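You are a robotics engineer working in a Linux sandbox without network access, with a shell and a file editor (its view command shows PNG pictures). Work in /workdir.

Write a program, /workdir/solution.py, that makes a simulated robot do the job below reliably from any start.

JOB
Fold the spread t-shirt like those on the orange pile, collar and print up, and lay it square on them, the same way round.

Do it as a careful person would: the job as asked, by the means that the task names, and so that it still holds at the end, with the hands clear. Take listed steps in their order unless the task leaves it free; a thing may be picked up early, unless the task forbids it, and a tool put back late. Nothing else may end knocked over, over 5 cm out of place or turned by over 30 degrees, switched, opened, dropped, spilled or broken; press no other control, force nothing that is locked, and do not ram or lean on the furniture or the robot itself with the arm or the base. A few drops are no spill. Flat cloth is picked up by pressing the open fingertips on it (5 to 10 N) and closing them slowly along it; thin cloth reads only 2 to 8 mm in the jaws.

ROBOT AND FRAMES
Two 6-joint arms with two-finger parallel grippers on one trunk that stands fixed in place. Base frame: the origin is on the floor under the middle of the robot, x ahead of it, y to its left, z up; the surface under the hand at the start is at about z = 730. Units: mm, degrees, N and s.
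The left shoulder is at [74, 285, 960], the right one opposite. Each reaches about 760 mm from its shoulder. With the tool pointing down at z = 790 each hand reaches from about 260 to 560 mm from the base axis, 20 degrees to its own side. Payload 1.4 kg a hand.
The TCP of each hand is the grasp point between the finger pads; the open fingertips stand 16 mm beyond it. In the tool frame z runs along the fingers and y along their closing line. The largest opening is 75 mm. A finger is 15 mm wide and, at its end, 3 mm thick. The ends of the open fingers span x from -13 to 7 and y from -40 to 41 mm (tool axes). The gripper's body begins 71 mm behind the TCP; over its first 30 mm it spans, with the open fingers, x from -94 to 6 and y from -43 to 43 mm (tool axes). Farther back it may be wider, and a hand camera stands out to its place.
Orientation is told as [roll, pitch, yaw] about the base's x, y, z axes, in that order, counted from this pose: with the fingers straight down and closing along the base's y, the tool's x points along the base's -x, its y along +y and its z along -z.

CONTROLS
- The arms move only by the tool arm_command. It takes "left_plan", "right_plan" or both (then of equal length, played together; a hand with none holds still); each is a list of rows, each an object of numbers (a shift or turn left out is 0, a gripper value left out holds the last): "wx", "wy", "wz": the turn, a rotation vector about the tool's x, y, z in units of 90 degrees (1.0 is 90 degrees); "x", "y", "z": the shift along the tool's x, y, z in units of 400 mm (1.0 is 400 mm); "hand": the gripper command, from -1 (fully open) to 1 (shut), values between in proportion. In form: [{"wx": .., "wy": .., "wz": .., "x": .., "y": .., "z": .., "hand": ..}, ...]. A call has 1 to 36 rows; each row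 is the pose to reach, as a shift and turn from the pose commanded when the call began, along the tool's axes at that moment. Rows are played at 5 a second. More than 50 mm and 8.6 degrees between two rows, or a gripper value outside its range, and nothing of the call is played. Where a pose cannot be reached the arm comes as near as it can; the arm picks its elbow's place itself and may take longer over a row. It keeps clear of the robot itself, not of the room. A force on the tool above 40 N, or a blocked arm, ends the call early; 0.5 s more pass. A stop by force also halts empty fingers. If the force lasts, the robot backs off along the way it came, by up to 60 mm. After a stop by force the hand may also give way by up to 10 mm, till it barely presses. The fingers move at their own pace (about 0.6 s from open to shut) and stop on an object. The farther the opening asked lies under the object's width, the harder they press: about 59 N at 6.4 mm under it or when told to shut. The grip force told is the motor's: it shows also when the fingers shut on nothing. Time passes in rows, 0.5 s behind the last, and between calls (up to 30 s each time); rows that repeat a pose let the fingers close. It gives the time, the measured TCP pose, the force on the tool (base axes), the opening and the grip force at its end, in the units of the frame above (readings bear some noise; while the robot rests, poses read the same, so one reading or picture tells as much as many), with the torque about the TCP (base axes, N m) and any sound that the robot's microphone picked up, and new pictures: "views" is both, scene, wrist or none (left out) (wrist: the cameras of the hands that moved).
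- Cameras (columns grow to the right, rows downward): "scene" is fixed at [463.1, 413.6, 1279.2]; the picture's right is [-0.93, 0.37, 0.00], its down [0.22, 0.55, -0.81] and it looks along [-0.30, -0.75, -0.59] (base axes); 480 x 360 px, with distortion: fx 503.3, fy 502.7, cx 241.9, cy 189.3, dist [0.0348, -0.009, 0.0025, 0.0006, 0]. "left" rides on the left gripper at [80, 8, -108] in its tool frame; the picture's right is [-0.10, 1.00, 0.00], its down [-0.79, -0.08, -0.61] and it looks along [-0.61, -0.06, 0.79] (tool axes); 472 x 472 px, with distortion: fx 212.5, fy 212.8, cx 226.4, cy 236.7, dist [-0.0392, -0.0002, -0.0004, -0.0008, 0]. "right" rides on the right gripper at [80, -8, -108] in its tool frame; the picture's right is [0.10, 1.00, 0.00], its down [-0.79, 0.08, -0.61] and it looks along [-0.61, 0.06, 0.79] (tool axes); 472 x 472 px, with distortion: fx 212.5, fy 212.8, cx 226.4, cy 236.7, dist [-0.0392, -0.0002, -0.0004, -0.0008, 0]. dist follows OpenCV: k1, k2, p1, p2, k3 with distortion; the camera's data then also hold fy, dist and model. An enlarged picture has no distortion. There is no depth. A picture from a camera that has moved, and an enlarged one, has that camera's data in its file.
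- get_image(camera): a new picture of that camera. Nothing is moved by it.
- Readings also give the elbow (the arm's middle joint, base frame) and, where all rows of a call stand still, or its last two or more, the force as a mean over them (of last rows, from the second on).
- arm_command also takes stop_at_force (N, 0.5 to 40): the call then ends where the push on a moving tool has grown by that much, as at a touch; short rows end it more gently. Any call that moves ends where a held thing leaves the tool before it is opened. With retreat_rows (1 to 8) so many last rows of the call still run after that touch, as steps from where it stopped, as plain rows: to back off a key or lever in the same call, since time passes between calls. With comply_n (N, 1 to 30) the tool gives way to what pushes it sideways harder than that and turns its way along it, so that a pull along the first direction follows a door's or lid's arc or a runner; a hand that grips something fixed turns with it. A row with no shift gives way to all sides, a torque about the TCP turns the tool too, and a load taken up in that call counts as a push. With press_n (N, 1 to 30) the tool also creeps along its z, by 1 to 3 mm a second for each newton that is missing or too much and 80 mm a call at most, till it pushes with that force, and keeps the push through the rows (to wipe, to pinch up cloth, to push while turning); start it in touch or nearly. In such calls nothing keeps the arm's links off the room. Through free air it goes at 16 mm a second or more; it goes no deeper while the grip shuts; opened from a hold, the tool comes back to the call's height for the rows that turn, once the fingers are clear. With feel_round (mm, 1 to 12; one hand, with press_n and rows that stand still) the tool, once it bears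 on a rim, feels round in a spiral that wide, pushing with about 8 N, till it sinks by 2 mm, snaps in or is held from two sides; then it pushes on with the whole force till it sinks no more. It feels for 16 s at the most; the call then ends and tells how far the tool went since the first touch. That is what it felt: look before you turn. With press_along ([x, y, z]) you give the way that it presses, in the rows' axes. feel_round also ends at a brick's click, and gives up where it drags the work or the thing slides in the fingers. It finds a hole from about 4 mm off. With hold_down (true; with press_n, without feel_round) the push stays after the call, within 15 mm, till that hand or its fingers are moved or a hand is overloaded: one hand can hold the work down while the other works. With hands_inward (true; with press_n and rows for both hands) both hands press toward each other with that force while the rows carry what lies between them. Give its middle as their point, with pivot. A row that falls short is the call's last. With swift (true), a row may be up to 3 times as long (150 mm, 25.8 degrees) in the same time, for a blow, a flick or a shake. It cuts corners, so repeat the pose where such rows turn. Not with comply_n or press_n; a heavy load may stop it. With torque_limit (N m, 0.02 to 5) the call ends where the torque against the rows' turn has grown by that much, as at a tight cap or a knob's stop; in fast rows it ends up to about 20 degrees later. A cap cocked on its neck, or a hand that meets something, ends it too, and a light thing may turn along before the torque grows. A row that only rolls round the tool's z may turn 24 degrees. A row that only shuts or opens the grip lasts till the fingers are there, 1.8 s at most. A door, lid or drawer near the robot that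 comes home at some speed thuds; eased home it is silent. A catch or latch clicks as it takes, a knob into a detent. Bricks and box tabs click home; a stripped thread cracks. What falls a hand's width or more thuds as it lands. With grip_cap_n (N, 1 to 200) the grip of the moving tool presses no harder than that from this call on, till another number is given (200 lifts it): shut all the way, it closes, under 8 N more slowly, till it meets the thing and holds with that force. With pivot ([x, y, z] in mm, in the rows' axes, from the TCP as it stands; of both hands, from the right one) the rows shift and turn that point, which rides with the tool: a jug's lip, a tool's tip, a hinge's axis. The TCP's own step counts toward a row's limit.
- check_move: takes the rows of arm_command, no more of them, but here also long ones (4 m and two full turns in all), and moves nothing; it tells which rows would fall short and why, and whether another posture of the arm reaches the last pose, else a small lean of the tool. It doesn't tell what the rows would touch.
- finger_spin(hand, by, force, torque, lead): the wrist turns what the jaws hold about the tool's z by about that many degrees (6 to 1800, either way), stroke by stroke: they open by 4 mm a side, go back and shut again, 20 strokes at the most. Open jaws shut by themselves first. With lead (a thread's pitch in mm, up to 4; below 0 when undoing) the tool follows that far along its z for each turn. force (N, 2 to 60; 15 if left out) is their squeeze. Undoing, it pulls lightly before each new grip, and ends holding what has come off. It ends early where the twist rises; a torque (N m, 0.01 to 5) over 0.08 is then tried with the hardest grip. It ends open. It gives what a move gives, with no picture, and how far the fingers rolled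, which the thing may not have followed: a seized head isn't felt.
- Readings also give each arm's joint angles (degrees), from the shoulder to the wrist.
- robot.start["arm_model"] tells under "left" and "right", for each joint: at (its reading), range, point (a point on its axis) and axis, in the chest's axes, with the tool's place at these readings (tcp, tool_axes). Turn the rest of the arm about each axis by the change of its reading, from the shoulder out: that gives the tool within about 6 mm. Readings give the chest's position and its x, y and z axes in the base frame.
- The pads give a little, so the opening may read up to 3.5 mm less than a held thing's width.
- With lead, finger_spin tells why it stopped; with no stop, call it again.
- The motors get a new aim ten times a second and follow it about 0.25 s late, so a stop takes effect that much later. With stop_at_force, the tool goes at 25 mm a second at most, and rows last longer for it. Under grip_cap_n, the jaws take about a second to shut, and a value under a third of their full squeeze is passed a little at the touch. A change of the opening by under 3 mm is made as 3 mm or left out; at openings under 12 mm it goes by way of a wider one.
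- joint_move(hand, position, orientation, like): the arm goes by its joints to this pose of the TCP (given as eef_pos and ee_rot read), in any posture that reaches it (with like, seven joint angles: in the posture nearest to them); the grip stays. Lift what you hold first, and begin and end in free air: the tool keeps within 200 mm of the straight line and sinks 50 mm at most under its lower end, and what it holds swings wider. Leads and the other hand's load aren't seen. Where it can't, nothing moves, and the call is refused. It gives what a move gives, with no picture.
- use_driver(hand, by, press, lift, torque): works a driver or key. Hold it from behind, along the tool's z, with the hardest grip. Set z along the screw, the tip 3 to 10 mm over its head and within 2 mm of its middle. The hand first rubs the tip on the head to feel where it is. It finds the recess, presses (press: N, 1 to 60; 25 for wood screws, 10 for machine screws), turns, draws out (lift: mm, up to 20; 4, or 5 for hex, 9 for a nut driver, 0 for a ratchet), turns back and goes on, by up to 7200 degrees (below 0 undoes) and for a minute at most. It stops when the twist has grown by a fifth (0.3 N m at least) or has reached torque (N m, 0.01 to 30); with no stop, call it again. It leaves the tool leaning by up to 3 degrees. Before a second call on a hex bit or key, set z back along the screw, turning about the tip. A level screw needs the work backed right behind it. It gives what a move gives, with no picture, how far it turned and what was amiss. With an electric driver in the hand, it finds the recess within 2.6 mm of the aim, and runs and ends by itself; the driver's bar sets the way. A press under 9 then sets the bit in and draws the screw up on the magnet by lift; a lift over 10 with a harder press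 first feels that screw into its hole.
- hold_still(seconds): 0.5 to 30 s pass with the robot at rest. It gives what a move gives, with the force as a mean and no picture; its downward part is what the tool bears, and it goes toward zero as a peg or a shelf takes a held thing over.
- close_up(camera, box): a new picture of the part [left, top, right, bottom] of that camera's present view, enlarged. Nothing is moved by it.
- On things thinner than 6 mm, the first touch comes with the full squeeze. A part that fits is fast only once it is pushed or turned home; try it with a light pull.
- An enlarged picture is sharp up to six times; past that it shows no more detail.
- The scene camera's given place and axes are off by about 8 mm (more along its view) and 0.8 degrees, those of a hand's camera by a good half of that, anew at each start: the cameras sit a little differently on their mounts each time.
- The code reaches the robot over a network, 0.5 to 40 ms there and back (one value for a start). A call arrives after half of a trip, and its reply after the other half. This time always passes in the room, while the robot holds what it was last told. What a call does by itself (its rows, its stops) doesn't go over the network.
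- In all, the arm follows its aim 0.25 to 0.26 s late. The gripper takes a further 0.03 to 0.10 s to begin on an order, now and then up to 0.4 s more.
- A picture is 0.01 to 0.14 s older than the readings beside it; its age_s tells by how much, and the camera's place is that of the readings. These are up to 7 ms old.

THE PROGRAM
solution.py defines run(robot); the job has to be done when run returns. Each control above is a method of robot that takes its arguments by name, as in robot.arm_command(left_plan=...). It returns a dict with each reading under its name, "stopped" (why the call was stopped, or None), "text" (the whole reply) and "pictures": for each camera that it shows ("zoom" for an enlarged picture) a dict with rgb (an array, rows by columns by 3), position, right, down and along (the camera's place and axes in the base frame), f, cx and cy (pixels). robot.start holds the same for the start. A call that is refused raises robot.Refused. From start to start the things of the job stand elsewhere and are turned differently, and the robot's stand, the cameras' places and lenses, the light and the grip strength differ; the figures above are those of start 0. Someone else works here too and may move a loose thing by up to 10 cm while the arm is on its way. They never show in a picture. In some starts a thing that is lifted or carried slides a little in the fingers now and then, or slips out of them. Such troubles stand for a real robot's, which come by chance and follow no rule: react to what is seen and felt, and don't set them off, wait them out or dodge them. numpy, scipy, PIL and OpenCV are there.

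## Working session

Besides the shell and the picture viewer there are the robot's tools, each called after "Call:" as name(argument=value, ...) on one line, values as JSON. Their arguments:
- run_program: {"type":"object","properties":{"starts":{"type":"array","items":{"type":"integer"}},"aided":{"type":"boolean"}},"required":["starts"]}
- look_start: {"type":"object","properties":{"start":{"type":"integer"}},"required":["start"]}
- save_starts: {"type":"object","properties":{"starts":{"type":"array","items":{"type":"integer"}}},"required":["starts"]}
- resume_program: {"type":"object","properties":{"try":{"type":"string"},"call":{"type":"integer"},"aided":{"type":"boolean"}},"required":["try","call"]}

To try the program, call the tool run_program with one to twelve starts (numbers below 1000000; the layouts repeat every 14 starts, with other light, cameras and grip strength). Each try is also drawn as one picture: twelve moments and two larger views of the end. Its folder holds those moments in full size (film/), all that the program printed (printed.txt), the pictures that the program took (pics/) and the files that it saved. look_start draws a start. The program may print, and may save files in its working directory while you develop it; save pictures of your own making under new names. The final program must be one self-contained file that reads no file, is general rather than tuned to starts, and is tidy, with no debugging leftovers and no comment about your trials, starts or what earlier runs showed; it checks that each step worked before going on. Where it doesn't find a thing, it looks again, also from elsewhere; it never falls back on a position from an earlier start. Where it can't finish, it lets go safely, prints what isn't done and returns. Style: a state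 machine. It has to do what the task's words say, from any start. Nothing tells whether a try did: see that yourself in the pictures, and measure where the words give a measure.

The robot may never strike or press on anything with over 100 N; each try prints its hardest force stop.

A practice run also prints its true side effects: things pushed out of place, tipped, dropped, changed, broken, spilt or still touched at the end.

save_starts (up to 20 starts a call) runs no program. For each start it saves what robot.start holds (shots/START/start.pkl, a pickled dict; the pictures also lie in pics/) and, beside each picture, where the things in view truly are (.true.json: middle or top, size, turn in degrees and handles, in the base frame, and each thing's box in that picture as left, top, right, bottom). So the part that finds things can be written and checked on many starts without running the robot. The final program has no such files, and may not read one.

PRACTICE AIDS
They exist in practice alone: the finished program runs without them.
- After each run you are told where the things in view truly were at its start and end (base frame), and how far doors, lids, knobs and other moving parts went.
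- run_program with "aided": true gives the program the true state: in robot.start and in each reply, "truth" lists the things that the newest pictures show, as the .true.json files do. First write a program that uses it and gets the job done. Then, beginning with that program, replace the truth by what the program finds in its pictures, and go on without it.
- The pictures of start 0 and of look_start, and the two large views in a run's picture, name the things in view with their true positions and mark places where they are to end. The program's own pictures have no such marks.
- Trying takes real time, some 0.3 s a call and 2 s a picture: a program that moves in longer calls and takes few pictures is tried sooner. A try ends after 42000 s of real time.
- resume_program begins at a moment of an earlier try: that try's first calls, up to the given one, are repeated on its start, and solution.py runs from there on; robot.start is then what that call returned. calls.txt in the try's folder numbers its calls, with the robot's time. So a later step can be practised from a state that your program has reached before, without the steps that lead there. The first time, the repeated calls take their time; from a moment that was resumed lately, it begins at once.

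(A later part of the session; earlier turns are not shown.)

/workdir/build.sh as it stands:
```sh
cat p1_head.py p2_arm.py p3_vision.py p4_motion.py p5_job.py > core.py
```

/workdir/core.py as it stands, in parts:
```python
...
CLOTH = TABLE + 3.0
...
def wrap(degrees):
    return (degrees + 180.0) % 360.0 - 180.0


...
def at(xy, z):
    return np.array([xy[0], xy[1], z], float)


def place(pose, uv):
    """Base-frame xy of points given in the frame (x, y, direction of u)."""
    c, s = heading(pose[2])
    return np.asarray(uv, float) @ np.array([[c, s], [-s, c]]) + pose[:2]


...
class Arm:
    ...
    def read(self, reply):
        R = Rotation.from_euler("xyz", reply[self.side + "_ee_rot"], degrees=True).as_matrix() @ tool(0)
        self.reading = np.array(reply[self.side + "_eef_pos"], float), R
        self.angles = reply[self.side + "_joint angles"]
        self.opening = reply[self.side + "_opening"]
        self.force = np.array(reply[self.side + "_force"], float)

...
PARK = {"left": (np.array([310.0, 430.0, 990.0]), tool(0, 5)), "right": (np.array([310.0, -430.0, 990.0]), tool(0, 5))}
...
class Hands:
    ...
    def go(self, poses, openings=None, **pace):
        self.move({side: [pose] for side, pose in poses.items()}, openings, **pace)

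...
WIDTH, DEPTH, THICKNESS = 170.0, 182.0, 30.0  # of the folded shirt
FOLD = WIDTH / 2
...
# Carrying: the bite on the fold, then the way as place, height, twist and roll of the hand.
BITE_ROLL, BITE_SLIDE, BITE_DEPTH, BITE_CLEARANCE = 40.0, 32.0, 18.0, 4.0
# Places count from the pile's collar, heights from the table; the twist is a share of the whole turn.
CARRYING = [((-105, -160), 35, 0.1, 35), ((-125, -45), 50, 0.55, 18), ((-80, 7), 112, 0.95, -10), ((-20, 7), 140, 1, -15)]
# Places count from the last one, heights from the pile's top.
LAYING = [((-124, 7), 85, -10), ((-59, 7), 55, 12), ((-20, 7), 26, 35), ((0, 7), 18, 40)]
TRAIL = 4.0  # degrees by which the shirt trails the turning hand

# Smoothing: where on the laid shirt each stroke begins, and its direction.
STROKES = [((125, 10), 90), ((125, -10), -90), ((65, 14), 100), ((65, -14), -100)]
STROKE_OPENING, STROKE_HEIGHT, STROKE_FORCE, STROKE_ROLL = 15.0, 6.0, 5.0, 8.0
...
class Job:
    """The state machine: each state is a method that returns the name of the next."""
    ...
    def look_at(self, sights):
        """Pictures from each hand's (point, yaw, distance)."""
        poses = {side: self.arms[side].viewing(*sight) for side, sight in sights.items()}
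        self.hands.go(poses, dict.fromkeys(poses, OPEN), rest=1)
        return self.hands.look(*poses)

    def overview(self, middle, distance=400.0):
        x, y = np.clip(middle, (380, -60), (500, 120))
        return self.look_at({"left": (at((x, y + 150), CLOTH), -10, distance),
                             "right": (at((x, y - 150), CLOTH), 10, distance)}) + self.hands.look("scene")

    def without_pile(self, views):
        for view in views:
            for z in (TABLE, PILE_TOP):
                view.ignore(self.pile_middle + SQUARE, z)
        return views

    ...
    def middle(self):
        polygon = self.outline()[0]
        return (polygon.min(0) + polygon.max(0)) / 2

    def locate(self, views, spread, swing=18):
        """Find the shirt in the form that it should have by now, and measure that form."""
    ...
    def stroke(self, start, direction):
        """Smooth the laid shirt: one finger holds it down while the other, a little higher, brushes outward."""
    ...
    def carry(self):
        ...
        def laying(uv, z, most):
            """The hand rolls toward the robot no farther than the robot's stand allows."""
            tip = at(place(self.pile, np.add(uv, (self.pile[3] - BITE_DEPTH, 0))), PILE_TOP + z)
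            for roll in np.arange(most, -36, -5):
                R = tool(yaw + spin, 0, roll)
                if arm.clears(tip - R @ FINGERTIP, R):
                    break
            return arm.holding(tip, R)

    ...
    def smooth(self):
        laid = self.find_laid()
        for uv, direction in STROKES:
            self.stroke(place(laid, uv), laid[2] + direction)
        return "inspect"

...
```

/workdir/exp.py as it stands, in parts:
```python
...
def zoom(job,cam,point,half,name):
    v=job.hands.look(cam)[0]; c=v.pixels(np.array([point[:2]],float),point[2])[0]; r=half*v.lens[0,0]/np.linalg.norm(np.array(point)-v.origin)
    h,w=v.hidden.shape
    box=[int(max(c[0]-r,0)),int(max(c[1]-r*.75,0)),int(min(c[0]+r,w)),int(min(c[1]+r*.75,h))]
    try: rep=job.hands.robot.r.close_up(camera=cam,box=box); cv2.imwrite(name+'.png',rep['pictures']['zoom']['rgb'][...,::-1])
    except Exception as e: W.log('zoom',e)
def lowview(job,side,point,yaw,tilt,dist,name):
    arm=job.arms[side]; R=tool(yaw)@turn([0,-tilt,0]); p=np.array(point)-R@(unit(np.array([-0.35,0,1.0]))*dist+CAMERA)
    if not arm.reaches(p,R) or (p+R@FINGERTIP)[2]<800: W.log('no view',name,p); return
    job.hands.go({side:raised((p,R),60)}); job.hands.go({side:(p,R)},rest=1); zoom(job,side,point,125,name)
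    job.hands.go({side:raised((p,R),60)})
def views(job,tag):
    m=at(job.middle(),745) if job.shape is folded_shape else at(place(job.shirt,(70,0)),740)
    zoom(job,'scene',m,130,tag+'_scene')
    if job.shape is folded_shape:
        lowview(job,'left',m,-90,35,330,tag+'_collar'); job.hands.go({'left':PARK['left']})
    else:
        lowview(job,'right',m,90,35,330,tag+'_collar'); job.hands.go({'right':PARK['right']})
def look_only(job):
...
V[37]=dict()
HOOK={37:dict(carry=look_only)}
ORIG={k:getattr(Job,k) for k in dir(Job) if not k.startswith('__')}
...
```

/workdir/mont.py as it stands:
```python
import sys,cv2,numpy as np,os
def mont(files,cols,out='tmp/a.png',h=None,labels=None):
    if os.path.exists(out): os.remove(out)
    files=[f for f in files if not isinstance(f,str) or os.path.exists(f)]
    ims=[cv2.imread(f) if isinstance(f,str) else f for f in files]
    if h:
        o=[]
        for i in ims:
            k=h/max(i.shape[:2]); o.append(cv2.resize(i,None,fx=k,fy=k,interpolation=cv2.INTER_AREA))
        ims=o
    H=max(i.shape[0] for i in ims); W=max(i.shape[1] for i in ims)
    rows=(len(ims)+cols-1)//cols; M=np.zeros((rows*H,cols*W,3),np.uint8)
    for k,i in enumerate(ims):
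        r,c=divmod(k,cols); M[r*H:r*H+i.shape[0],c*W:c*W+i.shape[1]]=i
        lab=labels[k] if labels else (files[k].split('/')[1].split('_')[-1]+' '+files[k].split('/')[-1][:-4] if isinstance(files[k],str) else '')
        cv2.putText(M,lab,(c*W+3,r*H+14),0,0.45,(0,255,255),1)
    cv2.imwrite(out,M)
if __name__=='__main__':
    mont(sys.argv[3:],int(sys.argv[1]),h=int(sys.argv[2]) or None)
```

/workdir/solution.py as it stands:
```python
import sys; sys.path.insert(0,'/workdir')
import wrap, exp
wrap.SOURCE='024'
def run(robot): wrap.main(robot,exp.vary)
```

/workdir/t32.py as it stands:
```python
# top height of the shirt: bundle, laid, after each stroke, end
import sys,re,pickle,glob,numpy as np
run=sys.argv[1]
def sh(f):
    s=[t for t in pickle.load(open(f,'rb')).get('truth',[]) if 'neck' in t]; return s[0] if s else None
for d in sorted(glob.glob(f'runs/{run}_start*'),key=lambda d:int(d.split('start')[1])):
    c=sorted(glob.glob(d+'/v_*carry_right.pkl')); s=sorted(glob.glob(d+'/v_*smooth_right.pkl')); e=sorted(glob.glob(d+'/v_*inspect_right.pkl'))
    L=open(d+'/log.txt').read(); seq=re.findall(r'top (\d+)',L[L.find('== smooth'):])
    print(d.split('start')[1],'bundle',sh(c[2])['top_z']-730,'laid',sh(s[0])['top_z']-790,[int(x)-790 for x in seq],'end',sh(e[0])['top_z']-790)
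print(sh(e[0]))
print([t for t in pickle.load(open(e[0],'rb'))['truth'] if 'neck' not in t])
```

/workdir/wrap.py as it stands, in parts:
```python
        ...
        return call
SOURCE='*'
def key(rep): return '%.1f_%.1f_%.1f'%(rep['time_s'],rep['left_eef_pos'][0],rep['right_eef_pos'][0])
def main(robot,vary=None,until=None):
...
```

```bash
cd /workdir && python - <<'E'
s=open('exp.py').read()
s=s.replace("lowview(job,'left',m,-90,35,330","lowview(job,'left',m,-90,45,330").replace("lowview(job,'right',m,90,35,330","lowview(job,'right',m,90,45,330")
s=s.replace("HOOK={37:dict(carry=look_only)}","""def look_first(job):
    job.locate(job.without_pile(job.overview(job.middle())), [20, 20, 5, 8, 8, 20, 20]); job.hands.go({'left':PARK['left']}); views(job,'strip'); return ORIG['halve'](job)
def look_only(job):
    job.hands.go({'right':PARK['right']}); views(job,'bundle')
    job.look_at({"right": (at(place(job.shirt, (DEPTH / 2, 0)), CLOTH), 0, 290)}); zoom(job,'right',at(job.middle(),745),140,'bundle_near'); return None
HOOK={37:dict(halve=look_first,carry=look_only)}""")
open('exp.py','w').write(s)
E
python -c "import exp"
```

```text
(no output)
```

Call:
resume_program(try="024_start89", call=78, aided=true)

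```text
start 89: the program ran to its end; ended at 157 s after 63 calls; force stops 0; side effects: none; picture: runs/037_start89/film.png
truly, at the start (base frame, mm): orange t-shirt middle [509.0, 102.0, 732.0], its own corners (two of the hem, then the upper outer ends) [[728.0, -28.0, 732.0], [699.0, 271.0, 732.0], [386.0, 321.0, 733.0], [431.0, -137.0, 733.0]], the middle of its top edge [330.0, 84.0, 732.0], 100% lying open; folded orange t-shirt middle [412.0, -371.0, 781.0], turned -90.0 degrees; folded orange t-shirt middle [419.0, -373.0, 760.0], turned -89.0 degrees; folded orange t-shirt middle [413.0, -368.0, 740.0], turned -91.0 degrees
truly, at the end (base frame, mm): orange t-shirt middle [477.0, 10.0, 743.0], its own corners (two of the hem, then the upper outer ends) [[432.0, 95.0, 739.0], [495.0, 103.0, 738.0], [449.0, 39.0, 735.0], [461.0, -21.0, 735.0]], the middle of its top edge [468.0, 100.0, 741.0], 28% lying open; folded orange t-shirt middle [412.0, -371.0, 781.0], turned -90.0 degrees; folded orange t-shirt middle [419.0, -373.0, 760.0], turned -89.0 degrees; folded orange t-shirt middle [413.0, -368.0, 740.0], turned -91.0 degrees
end None t=156 real=1034
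```

```bash
cd /workdir; ls runs/037_start89/*.png; python mont.py 2 640 runs/037_start89/strip_*.png runs/037_start89/bundle_*.png; cut -c1-200 runs/037_start89/log.txt
```

```text
runs/037_start89/bundle_collar.png
runs/037_start89/bundle_near.png
runs/037_start89/bundle_scene.png
runs/037_start89/film.png
runs/037_start89/strip_collar.png
runs/037_start89/strip_scene.png
variant (37, {})
      T mid [483  90 737] top 756 neck [486 -87 732] hem [432 284 502 287] slv [438 -12 516   3]
resumed 85.7 85.7 halve
== halve after call 0
  #1 t89.4 r8 l tip[448,248,993] err[-3,1,-2] told[2,-4,-2] F[-6,2,-3] op 74.9/0 | r tip[440,-88,988] err[0,-1,-3] told[-6,-2,7] F[4,2,2] op 74.5/0 
  > located [ 485.6 -107.3   90.7   92.4   81.6   81.7   88.4] 0.96 0.93
  #5 t91.5 r17 l tip[315,430,974] err[0,0,0] told[0,0,1] F[4,2,2] op 74.9/0 
  #7 t94.7 r27 r tip[488,-186,912] err[2,-4,-3] told[-2,3,-1] F[-6,1,-2] op 74.5/0 
  #8 t95.8 r30 r tip[482,-183,851] err[-3,-1,-4] told[1,1,-6] F[1,0,1] op 74.5/0 
  #10 t97.0 r36 r tip[492,-182,915] err[7,0,0] told[-6,1,12] F[0,0,0] op 74.5/0 
  #11 t100.3 r45 r tip[315,-428,971] err[0,1,-3] told[-3,-3,10] F[0,0,-2] op 74.5/0 
  #12 t102.9 r51 l tip[446,247,992] err[-2,-1,-3] told[2,0,-1] F[-6,1,-3] op 74.9/0 | r tip[439,-85,990] err[0,2,-2] told[-1,-1,-3] F[-6,-3,-2] op 74.5/0 
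  > located [ 486.2 -106.5   90.9   92.7   82.1   81.3   87.9] 0.95 0.95
  #16 t105.4 r61 r tip[314,-427,976] err[0,4,2] told[-5,-3,-2] F[-1,0,0] op 74.5/0 
  #17 t108.2 r68 l tip[404,-87,814] err[-6,2,-6] told[4,0,0] F[-5,5,-1] op 74.9/0 
  > tracked left [-6.6  5.3 -2.4] 0.94
  #19 t109.5 r73 l tip[402,-77,778] err[-3,3,-5] told[4,3,-8] F[-3,2,0] op 48.0/0 
  #20 t110.3 r78 l tip[403,-78,757] err[-1,2,-3] told[1,3,-10] F[0,-1,1] op 48.0/0 
  #21 t111.0 r100 l tip[405,-81,749] err[1,0,2] told[-2,5,-15] F[0,0,0] op 48.0/0 
  #22 t112.3 r149 l tip[404,-80,737] err[0,0,2] told[-13,15,-35] F[-1,2,11] op 48.0/0 
  #23 t113.0 r181 l tip[405,-80,737] err[0,0,2] told[-9,11,-27] F[-5,5,8] op 48.0/0 
  > pressed 0.95
  #25 t114.8 r262 l tip[419,-68,738] err[-9,-12,3] told[0,23,-28] F[-1,-3,11] op 2.3/51 
      T mid [478  85 737] top 756 neck [478 -92 732] hem [437 281 504 283] slv [432 -17 507  -4]
  #26 t115.5 r294 l tip[419,-68,738] err[-9,-12,3] told[0,23,-28] F[1,-5,11] op 2.3/50 
  #28 t117.7 r385 l tip[417,-61,746] err[-2,7,-6] told[2,-9,13] F[3,-2,-1] op 2.3/50 
      T mid [476  85 737] top 760 neck [472 -88 738] hem [437 281 504 282] slv [428 -17 502  -4]
  #29 t120.8 r497 r tip[569,-84,819] err[-4,2,-3] told[1,1,-10] F[-3,-2,1] op 74.5/0 
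      T mid [475  83 737] top 763 neck [474 -90 738] hem [435 278 502 280] slv [428 -20 503  -5]
  > tracked right [-16.9  -0.7  -0.5] 1.0
  #31 t121.6 r526 r tip[556,-85,784] err[3,-1,0] told[-6,0,-7] F[-7,-3,-2] op 47.6/0 
  #32 t122.4 r555 r tip[553,-86,762] err[-1,-1,1] told[-3,1,-15] F[1,0,2] op 47.6/0 
  #33 t123.1 r584 r tip[555,-84,751] err[2,0,3] told[-6,0,-17] F[1,-1,2] op 47.6/0 
  #34 t124.5 r623 r tip[548,-87,726] err[-5,-2,-9] told[-16,-5,-28] F[1,1,7] op 47.6/0 
  > pressed 0.87
  #36 t126.6 r679 r tip[540,-77,726] err[3,-10,-9] told[-24,2,-28] F[5,1,9] op 3.1/16 
      T mid [479  74 737] top 759 neck [480 -97 738] hem [436 267 502 271] slv [435 -31 506 -15]
  #37 t127.3 r704 r tip[540,-77,726] err[3,-10,-9] told[-24,2,-28] F[5,1,8] op 3.1/16 
  > grips [35.9 58.6] [-5.8  8.4] [ 37.8 -63. ] [-16.7  -1.4]
  #39 t132.5 r858 l tip[422,-40,841] err[2,2,-4] told[-2,-2,11] F[4,-3,0] op 2.0/50 | r tip[558,-34,843] err[-5,4,-1] told[9,-1,-5] F[-7,-1,-1] op 2.7/16 
      T mid [484 -29 763] top 858 neck [491 -39 854] hem [430  92 497 100] slv [462 -13 467 -41]
  > hem [468.7  98.9  95.3] [-15.5  -1.1   3.1] [1.] 98
  #41 t134.8 r921 l tip[403,62,753] err[1,0,0] told[-4,7,-10] F[0,-2,2] op 2.3/50 | r tip[540,72,756] err[-5,0,3] told[1,0,-18] F[0,0,2] op 2.7/15 
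      T mid [477  10 744] top 774 neck [475  57 762] hem [432  92 496 101] slv [450  39 461 -20]
  #45 t136.1 r965 l tip[406,61,753] err[4,0,0] told[-7,7,-10] F[0,0,2] op 36.3/0 | r tip[546,76,757] err[0,3,4] told[-5,-3,-19] F[1,0,2] op 35.9/0 
      T mid [478   8 744] top 786 neck [472  77 772] hem [433  93 497 102] slv [449  38 461 -21]
  #46 t137.9 r995 l tip[405,68,865] err[3,-1,1] told[-1,-2,9] F[0,0,-3] op 36.3/0 | r tip[550,79,862] err[5,-1,-1] told[-7,-3,6] F[5,3,0] op 35.9/0 
      T mid [477  10 743] top 776 neck [468 100 741] hem [432  95 495 103] slv [449  39 461 -21]
  #47 t139.6 r997 l tip[412,210,923] err[6,-7,-2] told[-6,12,-1] F[-4,1,0] op 36.3/0 
  #48 t141.4 r1001 l tip[311,428,972] err[-3,-2,-2] told[0,1,8] F[-1,0,-2] op 36.3/0 
== carry after call 48
  #49 t144.7 r1006 r tip[317,-430,972] err[3,0,-2] told[-6,-4,10] F[0,0,-2] op 35.9/0 
  #51 t147.9 r1013 l tip[478,155,915] err[-1,4,-5] told[0,-8,1] F[-4,-1,-2] op 36.3/0 
  #52 t149.0 r1015 l tip[478,151,855] err[0,0,-5] told[-3,-4,-6] F[0,1,1] op 36.3/0 
  #54 t150.2 r1019 l tip[486,150,920] err[7,-1,0] told[-7,-4,13] F[0,0,-1] op 36.3/0 
  #55 t153.5 r1025 l tip[315,427,974] err[0,-2,0] told[-3,5,6] F[-2,-1,-2] op 36.3/0 
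  #56 t156.4 r1031 r tip[477,-13,891] err[0,1,0] told[-2,-1,-6] F[-5,-4,-2] op 74.9/0 
```

View /workdir/tmp/a.png

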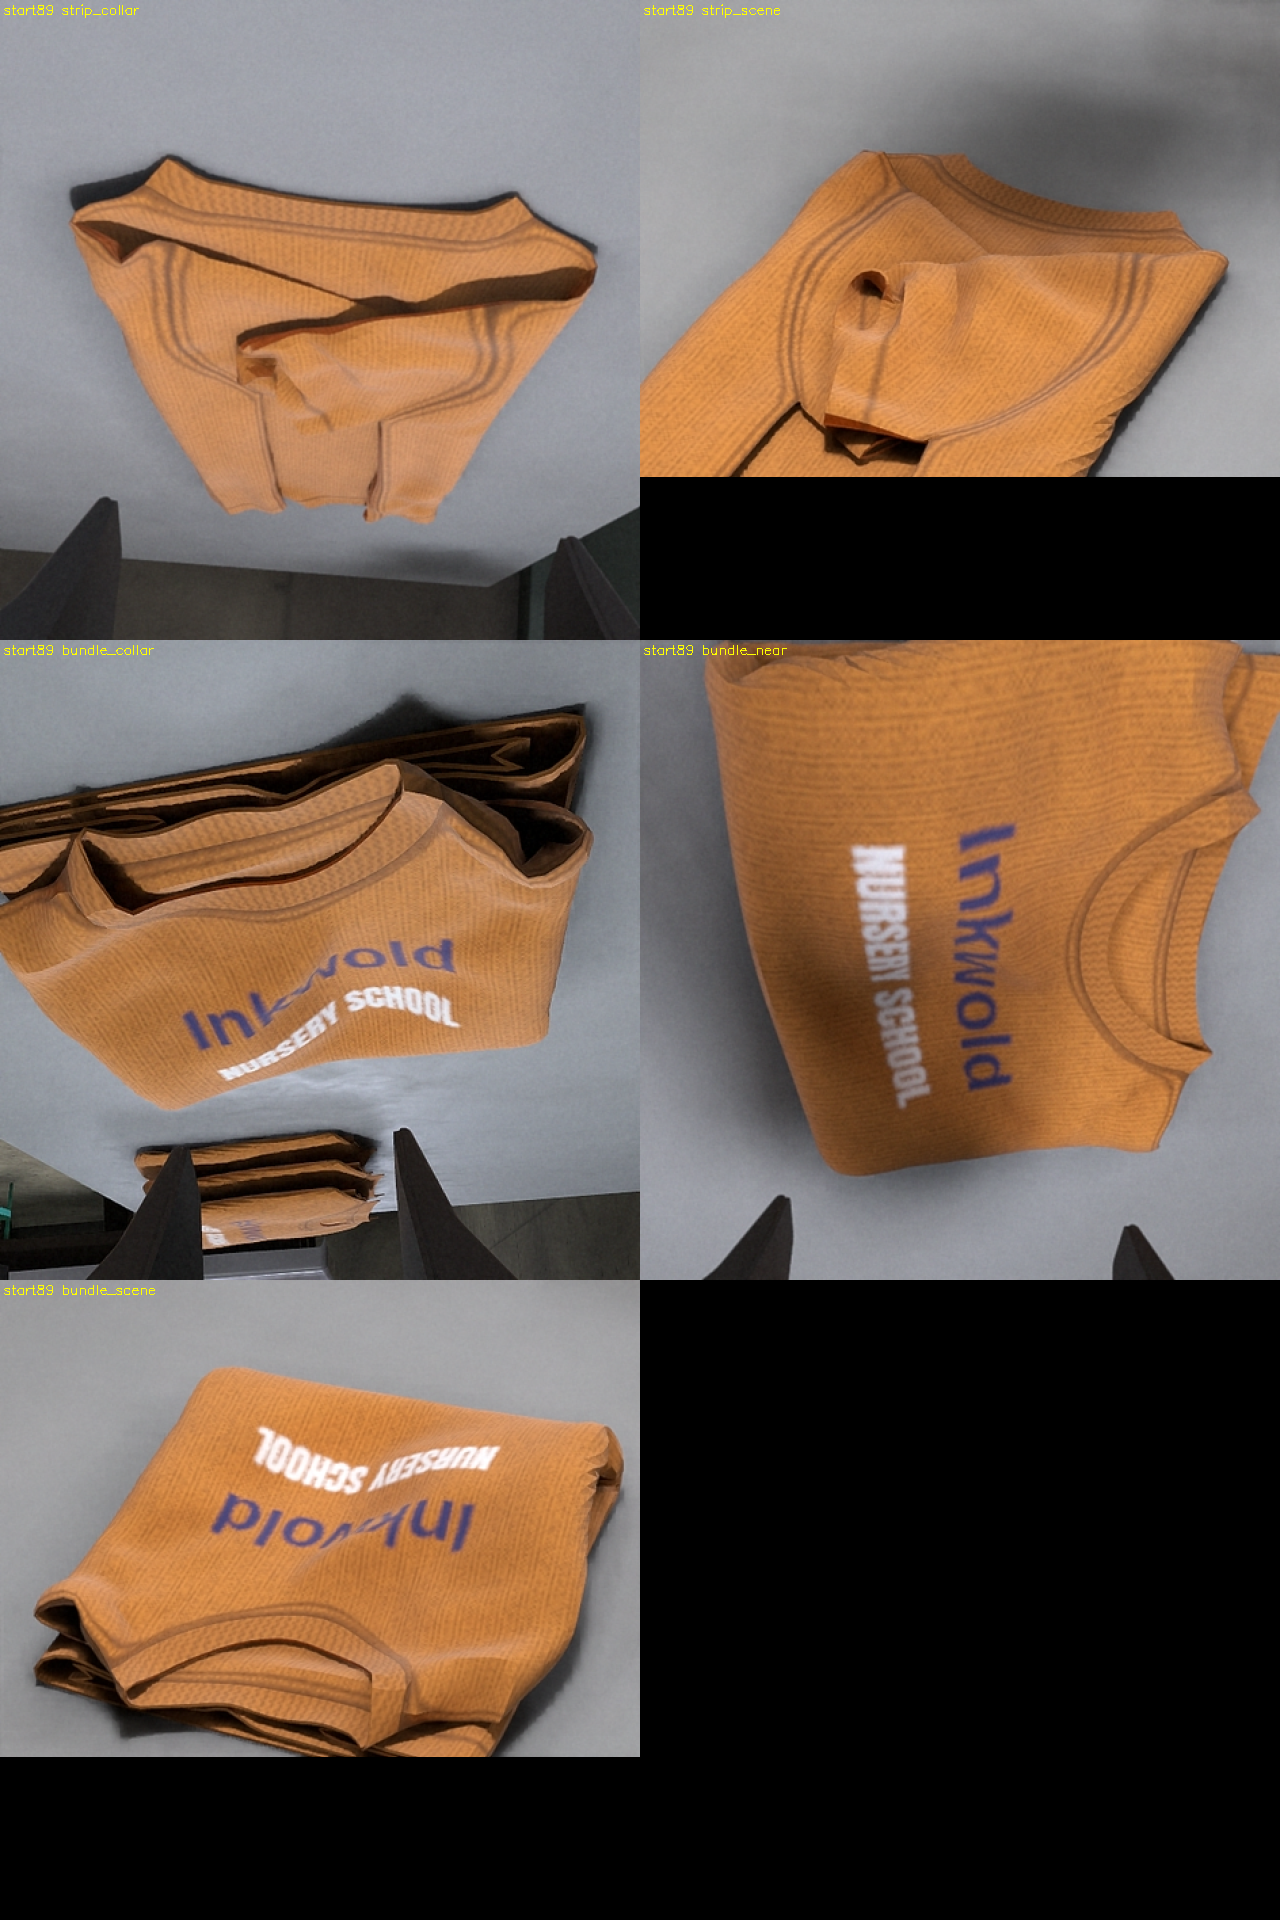

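```bash
cd /workdir
python - <<'E'
s=open('p5_job.py').read()
s=s.replace('''# Smoothing: where on the laid shirt each stroke begins, and its direction.
STROKES = [((125, 10), 90), ((125, -10), -90), ((65, 14), 100), ((65, -14), -100)]''','''# Smoothing: where each stroke begins, counted from the fold, and its direction; none may catch in the neck opening.
STROKES = [((-70, 10), 90), ((-70, -10), -90), ((-78, 55), 170), ((-78, -55), -170)]''')
s=s.replace('''self.stroke(place(laid, uv), laid[2] + direction)''','''self.stroke(place(laid, np.add(uv, (laid[3], 0))), laid[2] + direction)''')
s=s.replace("BITE_ROLL, BITE_SLIDE, BITE_DEPTH, BITE_CLEARANCE = 40.0, 32.0, 18.0, 4.0","BITE_ROLL, BITE_SLIDE, BITE_CLEARANCE = 40.0, 32.0, 4.0")
s=s.replace('''# Places count from the last one, heights from the pile's top.
LAYING = [((-124, 7), 85, -10), ((-59, 7), 55, 12), ((-20, 7), 26, 35), ((0, 7), 18, 40)]''','''# Places count from the pile's fold, heights from its top.
LAYING = [((-146, 7), 85, 5), ((-81, 7), 55, 15), ((-42, 7), 26, 35), ((-22, 7), 18, 40)]''')
s=s.replace("((-125, -45), 50, 0.55, 18), ((-80, 7), 112, 0.95, -10), ((-20, 7), 140, 1, -15)]","((-125, -45), 50, 0.55, 22), ((-80, 7), 112, 0.95, 0), ((-20, 7), 140, 1, 0)]")
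s=s.replace("np.add(uv, (self.pile[3] - BITE_DEPTH, 0))","np.add(uv, (self.pile[3], 0))")
open('p5_job.py','w').write(s)
E
sh build.sh; grep -n BITE_DEPTH core.py
cat > tmp/sol_038.py <<'E'
import sys; sys.path.insert(0,'/workdir')
import wrap, core, cv2, numpy as np
def both(*st): return [x for (u,v),d in st for x in (((u,v),d),((u,-v),-d))]
S=[both(((-70,10),90),((-78,55),170)),both(((-50,10),90),((-75,10),100)),both(((-55,10),90))]
find_laid=core.Job.find_laid; count=[0]
def zoomed(job):
    try: return find_laid(job)
    finally:
        count[0]+=1
        if hasattr(job.hands.robot,'r'): cv2.imwrite('zoom_%d.png'%count[0],job.hands.robot.r.close_up(camera='right',box=[90,0,380,290])['pictures']['zoom']['rgb'][...,::-1])
core.Job.find_laid=zoomed
def vary(s):
    core.STROKES=S[s%3]; return s%3
def run(robot): wrap.main(robot,vary)
E
sed -i "s/SOURCE='\*'/SOURCE='*'/" wrap.py; cp tmp/sol_038.py solution.py; VARY=1 timeout 550 python mock.py q 0 1 2 3 4 5 6 7 8 9 10 11 12 13
```

```text
Done: the shirt lies on the pile, its size off by 3 mm and its edges by up to 2 mm
0 t=183 calls 118 pics 43 survey:46 shift:160 flip:74 side:53 halve:39 carry:314 smooth:536 inspect:533
Done: the shirt lies on the pile, its size off by 3 mm and its edges by up to 2 mm
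1 t=187 calls 128 pics 43 survey:62 shift:170 flip:80 side:54 halve:35 carry:306 smooth:482 inspect:528
Done: the shirt lies on the pile, its size off by 3 mm and its edges by up to 2 mm
2 t=169 calls 109 pics 43 survey:48 shift:163 flip:84 side:58 halve:35 carry:302 smooth:499 inspect:525
Done: the shirt lies on the pile, its size off by 3 mm and its edges by up to 2 mm
3 t=191 calls 124 pics 43 survey:73 shift:173 flip:75 side:56 halve:38 carry:308 smooth:498 inspect:512
Done: the shirt lies on the pile, its size off by 3 mm and its edges by up to 3 mm
4 t=186 calls 126 pics 43 survey:47 shift:163 flip:69 side:55 halve:37 carry:318 smooth:499 inspect:533
Done: the shirt lies on the pile, its size off by 3 mm and its edges by up to 2 mm
5 t=166 calls 105 pics 43 survey:74 shift:172 flip:76 side:56 halve:36 carry:306 smooth:479 inspect:528
Done: the shirt lies on the pile, its size off by 3 mm and its edges by up to 2 mm
6 t=193 calls 126 pics 43 survey:82 shift:174 flip:56 side:57 halve:37 carry:299 smooth:500 inspect:513
Done: the shirt lies on the pile, its size off by 3 mm and its edges by up to 2 mm
7 t=187 calls 127 pics 43 survey:54 shift:167 flip:78 side:57 halve:34 carry:306 smooth:500 inspect:529
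Done: the shirt lies on the pile, its size off by 3 mm and its edges by up to 2 mm
8 t=180 calls 117 pics 46 survey:58 shift:128 flip:76 side:54 halve:33 carry:300 smooth:468 inspect:531
Done: the shirt lies on the pile, its size off by 3 mm and its edges by up to 2 mm
9 t=196 calls 128 pics 43 survey:46 shift:164 flip:86 side:57 halve:32 carry:294 smooth:506 inspect:533
Done: the shirt lies on the pile, its size off by 3 mm and its edges by up to 2 mm
10 t=192 calls 132 pics 43 survey:60 shift:169 flip:81 side:57 halve:33 carry:285 smooth:535 inspect:533
Done: the shirt lies on the pile, its size off by 3 mm and its edges by up to 2 mm
11 t=183 calls 119 pics 46 survey:67 shift:170 flip:102 side:55 halve:34 carry:296 smooth:457 inspect:528
Done: the shirt lies on the pile, its size off by 2 mm and its edges by up to 2 mm
12 t=195 calls 128 pics 43 survey:43 shift:163 flip:71 side:55 halve:32 carry:298 smooth:510 inspect:532
Done: the shirt lies on the pile, its size off by 2 mm and its edges by up to 1 mm
13 t=190 calls 129 pics 43 survey:40 shift:155 flip:81 side:56 halve:32 carry:292 smooth:504 inspect:533
```

Call:
run_program(starts=[112,113,114,115,116,117,118,119,120,121,122,123], aided=true)

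```text
start 112: the program ran to its end; ended at 199 s after 181 calls; force stops 0; side effects: none; picture: runs/038_start112/film.png
truly, at the start (base frame, mm): orange t-shirt middle [420.0, -46.0, 732.0], its own corners (two of the hem, then the upper outer ends) [[610.0, -215.0, 732.0], [639.0, 84.0, 733.0], [342.0, 193.0, 733.0], [297.0, -265.0, 733.0]], the middle of its top edge [241.0, -28.0, 732.0], 100% lying open; folded orange t-shirt middle [312.0, -521.0, 781.0], turned -90.0 degrees; folded orange t-shirt middle [318.0, -523.0, 760.0], turned -89.0 degrees; folded orange t-shirt middle [312.0, -518.0, 740.0], turned -91.0 degrees
truly, at the end (base frame, mm): orange t-shirt middle [302.0, -522.0, 802.0], its own corners (two of the hem, then the upper outer ends) [[415.0, -494.0, 802.0], [409.0, -556.0, 798.0], [316.0, -495.0, 810.0], [292.0, -513.0, 801.0]], the middle of its top edge [382.0, -522.0, 797.0], 30% lying open
Done: the shirt lies on the pile, its size off by 13 mm and its edges by up to 12 mm
end None t=199 real=4152

start 113: the program ran to its end; ended at 190 s after 165 calls; force stops 0; side effects: none; picture: runs/038_start113/film.png
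truly, at the start (base frame, mm): orange t-shirt middle [494.0, 42.0, 732.0], its own corners (two of the hem, then the upper outer ends) [[702.0, -105.0, 732.0], [697.0, 196.0, 732.0], [389.0, 270.0, 733.0], [397.0, -190.0, 733.0]], the middle of its top edge [314.0, 39.0, 732.0], 100% lying open; folded orange t-shirt middle [412.0, -371.0, 781.0], turned -90.0 degrees; folded orange t-shirt middle [418.0, -373.0, 760.0], turned -89.0 degrees; folded orange t-shirt middle [412.0, -368.0, 740.0], turned -91.0 degrees
truly, at the end (base frame, mm): orange t-shirt middle [404.0, -373.0, 802.0], its own corners (two of the hem, then the upper outer ends) [[508.0, -339.0, 800.0], [500.0, -392.0, 803.0], [438.0, -350.0, 801.0], [367.0, -335.0, 799.0]], the middle of its top edge [482.0, -371.0, 796.0], 30% lying open; folded orange t-shirt middle [406.0, -372.0, 781.0], turned -90.0 degrees; folded orange t-shirt middle [418.0, -373.0, 760.0], turned -89.0 degrees; folded orange t-shirt middle [412.0, -368.0, 740.0], turned -91.0 degrees
Done: the shirt lies on the pile, its size off by 12 mm and its edges by up to 9 mm
end None t=190 real=3720

start 114: the program ran to its end; ended at 218 s after 188 calls; force stops 0; side effects: none; picture: runs/038_start114/film.png
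truly, at the start (base frame, mm): orange t-shirt middle [397.0, 90.0, 732.0], its own corners (two of the hem, then the upper outer ends) [[622.0, -29.0, 732.0], [578.0, 269.0, 732.0], [264.0, 303.0, 733.0], [331.0, -152.0, 733.0]], the middle of its top edge [219.0, 64.0, 732.0], 100% lying open; folded orange t-shirt middle [312.0, -321.0, 781.0], turned -90.0 degrees; folded orange t-shirt middle [319.0, -323.0, 760.0], turned -89.0 degrees; folded orange t-shirt middle [313.0, -318.0, 740.0], turned -91.0 degrees
truly, at the end (base frame, mm): orange t-shirt middle [310.0, -326.0, 800.0], its own corners (two of the hem, then the upper outer ends) [[431.0, -274.0, 801.0], [433.0, -340.0, 783.0], [312.0, -276.0, 806.0], [318.0, -338.0, 795.0]], the middle of its top edge [374.0, -338.0, 799.0], 29% lying open; folded orange t-shirt middle [312.0, -321.0, 781.0], turned -90.0 degrees; folded orange t-shirt middle [313.0, -318.0, 740.0], turned -91.0 degrees
Done: the shirt lies on the pile, its size off by 3 mm and its edges by up to 11 mm
end None t=218 real=4410

start 115: the program ran to its end; ended at 211 s after 192 calls; force stops 0; side effects: none; picture: runs/038_start115/film.png
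truly, at the start (base frame, mm): orange t-shirt middle [526.0, 87.0, 732.0], its own corners (two of the hem, then the upper outer ends) [[709.0, -90.0, 732.0], [750.0, 209.0, 732.0], [458.0, 329.0, 733.0], [395.0, -127.0, 733.0]], the middle of its top edge [348.0, 112.0, 732.0], 100% lying open; folded orange t-shirt middle [412.0, -321.0, 781.0], turned -90.0 degrees; folded orange t-shirt middle [418.0, -323.0, 760.0], turned -89.0 degrees; folded orange t-shirt middle [412.0, -318.0, 740.0], turned -91.0 degrees
truly, at the end (base frame, mm): orange t-shirt middle [400.0, -321.0, 802.0], its own corners (two of the hem, then the upper outer ends) [[501.0, -298.0, 802.0], [493.0, -363.0, 799.0], [441.0, -290.0, 808.0], [387.0, -299.0, 796.0]], the middle of its top edge [484.0, -340.0, 797.0], 28% lying open; folded orange t-shirt middle [411.0, -319.0, 781.0], turned -90.0 degrees; folded orange t-shirt middle [418.0, -321.0, 760.0], turned -89.0 degrees; folded orange t-shirt middle [412.0, -315.0, 740.0], turned -92.0 degrees
Done: the shirt lies on the pile, its size off by 8 mm and its edges by up to 16 mm
end None t=211 real=4100

start 116: the program ran to its end; ended at 387 s after 382 calls; force stops 0; side effects: none; picture: runs/038_start116/film.png
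truly, at the start (base frame, mm): orange t-shirt middle [416.0, -57.0, 732.0], its own corners (two of the hem, then the upper outer ends) [[636.0, -185.0, 732.0], [604.0, 115.0, 733.0], [291.0, 162.0, 733.0], [340.0, -296.0, 733.0]], the middle of its top edge [237.0, -76.0, 732.0], 100% lying open; folded orange t-shirt middle [312.0, -471.0, 781.0], turned -90.0 degrees; folded orange t-shirt middle [318.0, -473.0, 760.0], turned -89.0 degrees; folded orange t-shirt middle [312.0, -468.0, 740.0], turned -91.0 degrees
truly, at the end (base frame, mm): orange t-shirt middle [462.0, 63.0, 738.0], its own corners (two of the hem, then the upper outer ends) [[458.0, 256.0, 741.0], [506.0, 249.0, 740.0], [398.0, -24.0, 735.0], [462.0, -40.0, 756.0]], the middle of its top edge [446.0, -99.0, 739.0], 49% lying open; folded orange t-shirt middle [312.0, -471.0, 781.0], turned -90.0 degrees; folded orange t-shirt middle [318.0, -473.0, 760.0], turned -89.0 degrees; folded orange t-shirt middle [312.0, -468.0, 740.0], turned -91.0 degrees
halve: the fingers did not catch the cloth
halve: the fingers did not catch the cloth
halve: the fingers did not catch the cloth
halve: the fingers did not catch the cloth
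halve: the fingers did not catch the cloth
Not done: the shirt is only partly folded
end None t=387 real=6706

start 117: the program ran to its end; ended at 206 s after 178 calls; force stops 0; side effects: none; picture: runs/038_start117/film.png
truly, at the start (base frame, mm): orange t-shirt middle [509.0, 102.0, 732.0], its own corners (two of the hem, then the upper outer ends) [[728.0, -28.0, 732.0], [699.0, 271.0, 732.0], [386.0, 321.0, 733.0], [431.0, -137.0, 733.0]], the middle of its top edge [330.0, 84.0, 732.0], 100% lying open; folded orange t-shirt middle [412.0, -371.0, 781.0], turned -90.0 degrees; folded orange t-shirt middle [419.0, -373.0, 760.0], turned -89.0 degrees; folded orange t-shirt middle [413.0, -368.0, 740.0], turned -91.0 degrees
truly, at the end (base frame, mm): orange t-shirt middle [394.0, -370.0, 802.0], its own corners (two of the hem, then the upper outer ends) [[509.0, -341.0, 806.0], [500.0, -389.0, 804.0], [401.0, -321.0, 808.0], [382.0, -370.0, 796.0]], the middle of its top edge [470.0, -365.0, 797.0], 30% lying open; folded orange t-shirt middle [412.0, -371.0, 781.0], turned -90.0 degrees; folded orange t-shirt middle [419.0, -373.0, 760.0], turned -89.0 degrees; folded orange t-shirt middle [413.0, -368.0, 740.0], turned -91.0 degrees
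Done: the shirt lies on the pile, its size off by 9 mm and its edges by up to 10 mm
end None t=206 real=4225

start 118: the program ran to its end; ended at 221 s after 190 calls; force stops 0; side effects: none; picture: runs/038_start118/film.png
truly, at the start (base frame, mm): orange t-shirt middle [501.0, 123.0, 732.0], its own corners (two of the hem, then the upper outer ends) [[678.0, -60.0, 732.0], [729.0, 237.0, 732.0], [440.0, 366.0, 733.0], [363.0, -87.0, 733.0]], the middle of its top edge [324.0, 153.0, 732.0], 100% lying open; folded orange t-shirt middle [412.0, -321.0, 781.0], turned -90.0 degrees; folded orange t-shirt middle [418.0, -323.0, 760.0], turned -89.0 degrees; folded orange t-shirt middle [412.0, -318.0, 740.0], turned -91.0 degrees
truly, at the end (base frame, mm): orange t-shirt middle [398.0, -315.0, 802.0], its own corners (two of the hem, then the upper outer ends) [[498.0, -276.0, 801.0], [499.0, -344.0, 798.0], [422.0, -279.0, 809.0], [372.0, -315.0, 795.0]], the middle of its top edge [484.0, -306.0, 807.0], 29% lying open; folded orange t-shirt middle [412.0, -321.0, 781.0], turned -90.0 degrees; folded orange t-shirt middle [418.0, -323.0, 760.0], turned -89.0 degrees; folded orange t-shirt middle [412.0, -318.0, 740.0], turned -91.0 degrees
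Done: the shirt lies on the pile, its size off by 14 mm and its edges by up to 22 mm
end None t=221 real=4422

start 119: the program ran to its end; ended at 189 s after 164 calls; force stops 0; side effects: none; picture: runs/038_start119/film.png
truly, at the start (base frame, mm): orange t-shirt middle [429.0, 78.0, 732.0], its own corners (two of the hem, then the upper outer ends) [[627.0, -81.0, 732.0], [641.0, 219.0, 732.0], [338.0, 312.0, 733.0], [318.0, -148.0, 733.0]], the middle of its top edge [249.0, 86.0, 732.0], 100% lying open; folded orange t-shirt middle [312.0, -371.0, 781.0], turned -90.0 degrees; folded orange t-shirt middle [318.0, -373.0, 760.0], turned -89.0 degrees; folded orange t-shirt middle [312.0, -368.0, 740.0], turned -91.0 degrees
truly, at the end (base frame, mm): orange t-shirt middle [308.0, -375.0, 802.0], its own corners (two of the hem, then the upper outer ends) [[413.0, -351.0, 800.0], [408.0, -404.0, 795.0], [338.0, -339.0, 812.0], [295.0, -380.0, 796.0]], the middle of its top edge [386.0, -368.0, 802.0], 29% lying open; folded orange t-shirt middle [301.0, -372.0, 781.0], turned -90.0 degrees; folded orange t-shirt middle [318.0, -373.0, 760.0], turned -89.0 degrees; folded orange t-shirt middle [312.0, -368.0, 740.0], turned -91.0 degrees
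Done: the shirt lies on the pile, its size off by 6 mm and its edges by up to 8 mm
end None t=189 real=3712

start 120: the program ran to its end; ended at 218 s after 193 calls; force stops 0; side effects: none; picture: runs/038_start120/film.png
truly, at the start (base frame, mm): orange t-shirt middle [467.0, -4.0, 732.0], its own corners (two of the hem, then the upper outer ends) [[635.0, -195.0, 732.0], [700.0, 99.0, 732.0], [418.0, 242.0, 733.0], [319.0, -207.0, 733.0]], the middle of its top edge [291.0, 35.0, 732.0], 100% lying open; folded orange t-shirt middle [362.0, -421.0, 781.0], turned -90.0 degrees; folded orange t-shirt middle [368.0, -423.0, 760.0], turned -89.0 degrees; folded orange t-shirt middle [362.0, -418.0, 740.0], turned -91.0 degrees
truly, at the end (base frame, mm): orange t-shirt middle [355.0, -422.0, 802.0], its own corners (two of the hem, then the upper outer ends) [[469.0, -400.0, 799.0], [465.0, -456.0, 799.0], [379.0, -385.0, 807.0], [351.0, -431.0, 796.0]], the middle of its top edge [427.0, -434.0, 804.0], 30% lying open; folded orange t-shirt middle [362.0, -421.0, 781.0], turned -90.0 degrees; folded orange t-shirt middle [368.0, -423.0, 760.0], turned -89.0 degrees; folded orange t-shirt middle [362.0, -418.0, 740.0], turned -91.0 degrees
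Done: the shirt lies on the pile, its size off by 6 mm and its edges by up to 10 mm
end None t=218 real=4347

start 121: the program ran to its end; ended at 196 s after 186 calls; force stops 0; side effects: none; picture: runs/038_start121/film.png
truly, at the start (base frame, mm): orange t-shirt middle [432.0, -45.0, 732.0], its own corners (two of the hem, then the upper outer ends) [[616.0, -221.0, 732.0], [655.0, 78.0, 733.0], [362.0, 197.0, 733.0], [302.0, -260.0, 733.0]], the middle of its top edge [254.0, -21.0, 732.0], 100% lying open; folded orange t-shirt middle [312.0, -471.0, 781.0], turned -90.0 degrees; folded orange t-shirt middle [318.0, -473.0, 760.0], turned -89.0 degrees; folded orange t-shirt middle [312.0, -468.0, 740.0], turned -91.0 degrees
truly, at the end (base frame, mm): orange t-shirt middle [299.0, -474.0, 802.0], its own corners (two of the hem, then the upper outer ends) [[415.0, -446.0, 802.0], [419.0, -508.0, 797.0], [303.0, -438.0, 810.0], [268.0, -468.0, 796.0]], the middle of its top edge [369.0, -470.0, 797.0], 31% lying open; folded orange t-shirt middle [312.0, -472.0, 781.0], turned -90.0 degrees
Done: the shirt lies on the pile, its size off by 9 mm and its edges by up to 11 mm
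end None t=196 real=4297

start 122: the program ran to its end; ended at 187 s after 166 calls; force stops 0; side effects: none; picture: runs/038_start122/film.png
truly, at the start (base frame, mm): orange t-shirt middle [481.0, -89.0, 732.0], its own corners (two of the hem, then the upper outer ends) [[695.0, -227.0, 732.0], [677.0, 73.0, 732.0], [366.0, 134.0, 733.0], [394.0, -325.0, 733.0]], the middle of its top edge [301.0, -100.0, 732.0], 100% lying open; folded orange t-shirt middle [362.0, -521.0, 781.0], turned -90.0 degrees; folded orange t-shirt middle [368.0, -523.0, 760.0], turned -89.0 degrees; folded orange t-shirt middle [362.0, -518.0, 740.0], turned -91.0 degrees
truly, at the end (base frame, mm): orange t-shirt middle [356.0, -522.0, 803.0], its own corners (two of the hem, then the upper outer ends) [[439.0, -502.0, 800.0], [450.0, -551.0, 796.0], [398.0, -489.0, 804.0], [359.0, -524.0, 796.0]], the middle of its top edge [439.0, -536.0, 815.0], 28% lying open; folded orange t-shirt middle [345.0, -522.0, 781.0], turned -89.0 degrees; folded orange t-shirt middle [362.0, -518.0, 740.0], turned -91.0 degrees
Done: the shirt lies on the pile, its size off by 14 mm and its edges by up to 16 mm
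end None t=187 real=3606

start 123: the program ran to its end; ended at 226 s after 187 calls; force stops 0; side effects: none; picture: runs/038_start123/film.png
truly, at the start (base frame, mm): orange t-shirt middle [479.0, 92.0, 732.0], its own corners (two of the hem, then the upper outer ends) [[618.0, -120.0, 732.0], [723.0, 162.0, 732.0], [465.0, 344.0, 733.0], [303.0, -88.0, 733.0]], the middle of its top edge [310.0, 156.0, 732.0], 100% lying open; folded orange t-shirt middle [362.0, -371.0, 781.0], turned -90.0 degrees; folded orange t-shirt middle [368.0, -373.0, 760.0], turned -89.0 degrees; folded orange t-shirt middle [362.0, -368.0, 740.0], turned -91.0 degrees
truly, at the end (base frame, mm): orange t-shirt middle [351.0, -379.0, 802.0], its own corners (two of the hem, then the upper outer ends) [[452.0, -352.0, 801.0], [455.0, -418.0, 799.0], [375.0, -346.0, 804.0], [340.0, -354.0, 796.0]], the middle of its top edge [430.0, -381.0, 797.0], 30% lying open; folded orange t-shirt middle [362.0, -371.0, 781.0], turned -90.0 degrees; folded orange t-shirt middle [368.0, -373.0, 760.0], turned -89.0 degrees; folded orange t-shirt middle [362.0, -368.0, 740.0], turned -91.0 degrees
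Done: the shirt lies on the pile, its size off by 19 mm and its edges by up to 16 mm
end None t=226 real=4296
```

```bash
cd /workdir; cp tmp/sol_025.py solution.py; python t10.py 038; python t32.py 038 | head -12; grep -l TROUBLE runs/038_*/log.txt
```

```text
112 B ang +8 w 171/174 len 167/174 neck 148, -5 hem 171, -6 bite  19, +3 | E ang +2 w 161/165 len 177/193 neck 155, -7 hem 183, -9 fold +18, -2 top 834 pile+0
113 B ang +2 w 173/171 len 172/177 neck 153, -4 hem 169, +5 bite  18, +2 | E ang -1 w 175/163 len 187/191 neck 158, +3 hem 179, +9 fold +12, -2 top 828 pile-6
114 B ang -6 w 169/178 len 198/186 neck 152,-11 hem 195,+27 bite  19, +1 | E ang +2 w 159/157 len 205/201 neck 145,-12 hem 205,+19 fold +16,-12 top 828 pile+0
115 B ang+14 w 171/171 len 163/177 neck 133,-19 hem 170, -8 bite  19, -0 | E ang -4 w 165/171 len 177/185 neck 172,-14 hem 179, -3 fold  +9, +2 top 827 pile+0
117 B ang+12 w 166/162 len 166/182 neck 162,-10 hem 171, -6 bite  19, +5 | E ang +2 w 159/164 len 190/200 neck 156, +1 hem 189, +2 fold  +4, -2 top 827 pile+0
118 B ang+11 w 171/179 len 163/180 neck 156, -0 hem 173,-11 bite  19, +4 | E ang +6 w 159/172 len 176/186 neck 163, +1 hem 177, -5 fold +11, -4 top 835 pile+0
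119 B ang +3 w 167/165 len 164/181 neck 155, +7 hem 171, -3 bite  17, +3 | E ang +4 w 161/157 len 179/194 neck 160, -0 hem 183,-11 fold +14,-10 top 834 pile-11
120 B ang +4 w 162/160 len 177/181 neck 150,-10 hem 176, -8 bite  21, -0 | E ang -3 w 165/160 len 188/193 neck 150, -9 hem 188, -1 fold +18, +2 top 830 pile+0
121 B ang -2 w 169/170 len 176/183 neck 161, -4 hem 176, -8 bite  18, +4 | E ang +2 w 162/164 len 194/205 neck 150, -1 hem 196,-11 fold  +8, -3 top 827 pile+0
122 B ang +8 w 179/169 len 154/164 neck 100,-20 hem 155,-16 bite  18, +5 | E ang +5 w 175/162 len 164/174 neck 156,-29 hem 163,-18 fold +20, -1 top 837 pile-17
123 B ang +4 w 171/173 len 172/179 neck 173, -2 hem 173, -5 bite  19, +3 | E ang +0 w 170/171 len 183/189 neck 158, -7 hem 181, -8 fold +10, -6 top 831 pile+0
112 bundle 45.0 laid 44.0 [44, 36, 37] end 36.0
113 bundle 39.0 laid 38.0 [42, 45, 40, 39] end 38.0
114 bundle 37.0 laid 38.0 [32, 33] end 32.0
115 bundle 57.0 laid 37.0 [37, 36] end 36.0
runs/038_start116/log.txtTraceback (most recent call last):
  File "/workdir/t32.py", line 9, in <module>
    print(d.split('start')[1],'bundle',sh(c[2])['top_z']-730,'laid',sh(s[0])['top_z']-790,[int(x)-790 for x in seq],'end',sh(e[0])['top_z']-790)
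                                          ~^^^
IndexError: list index out of range
```

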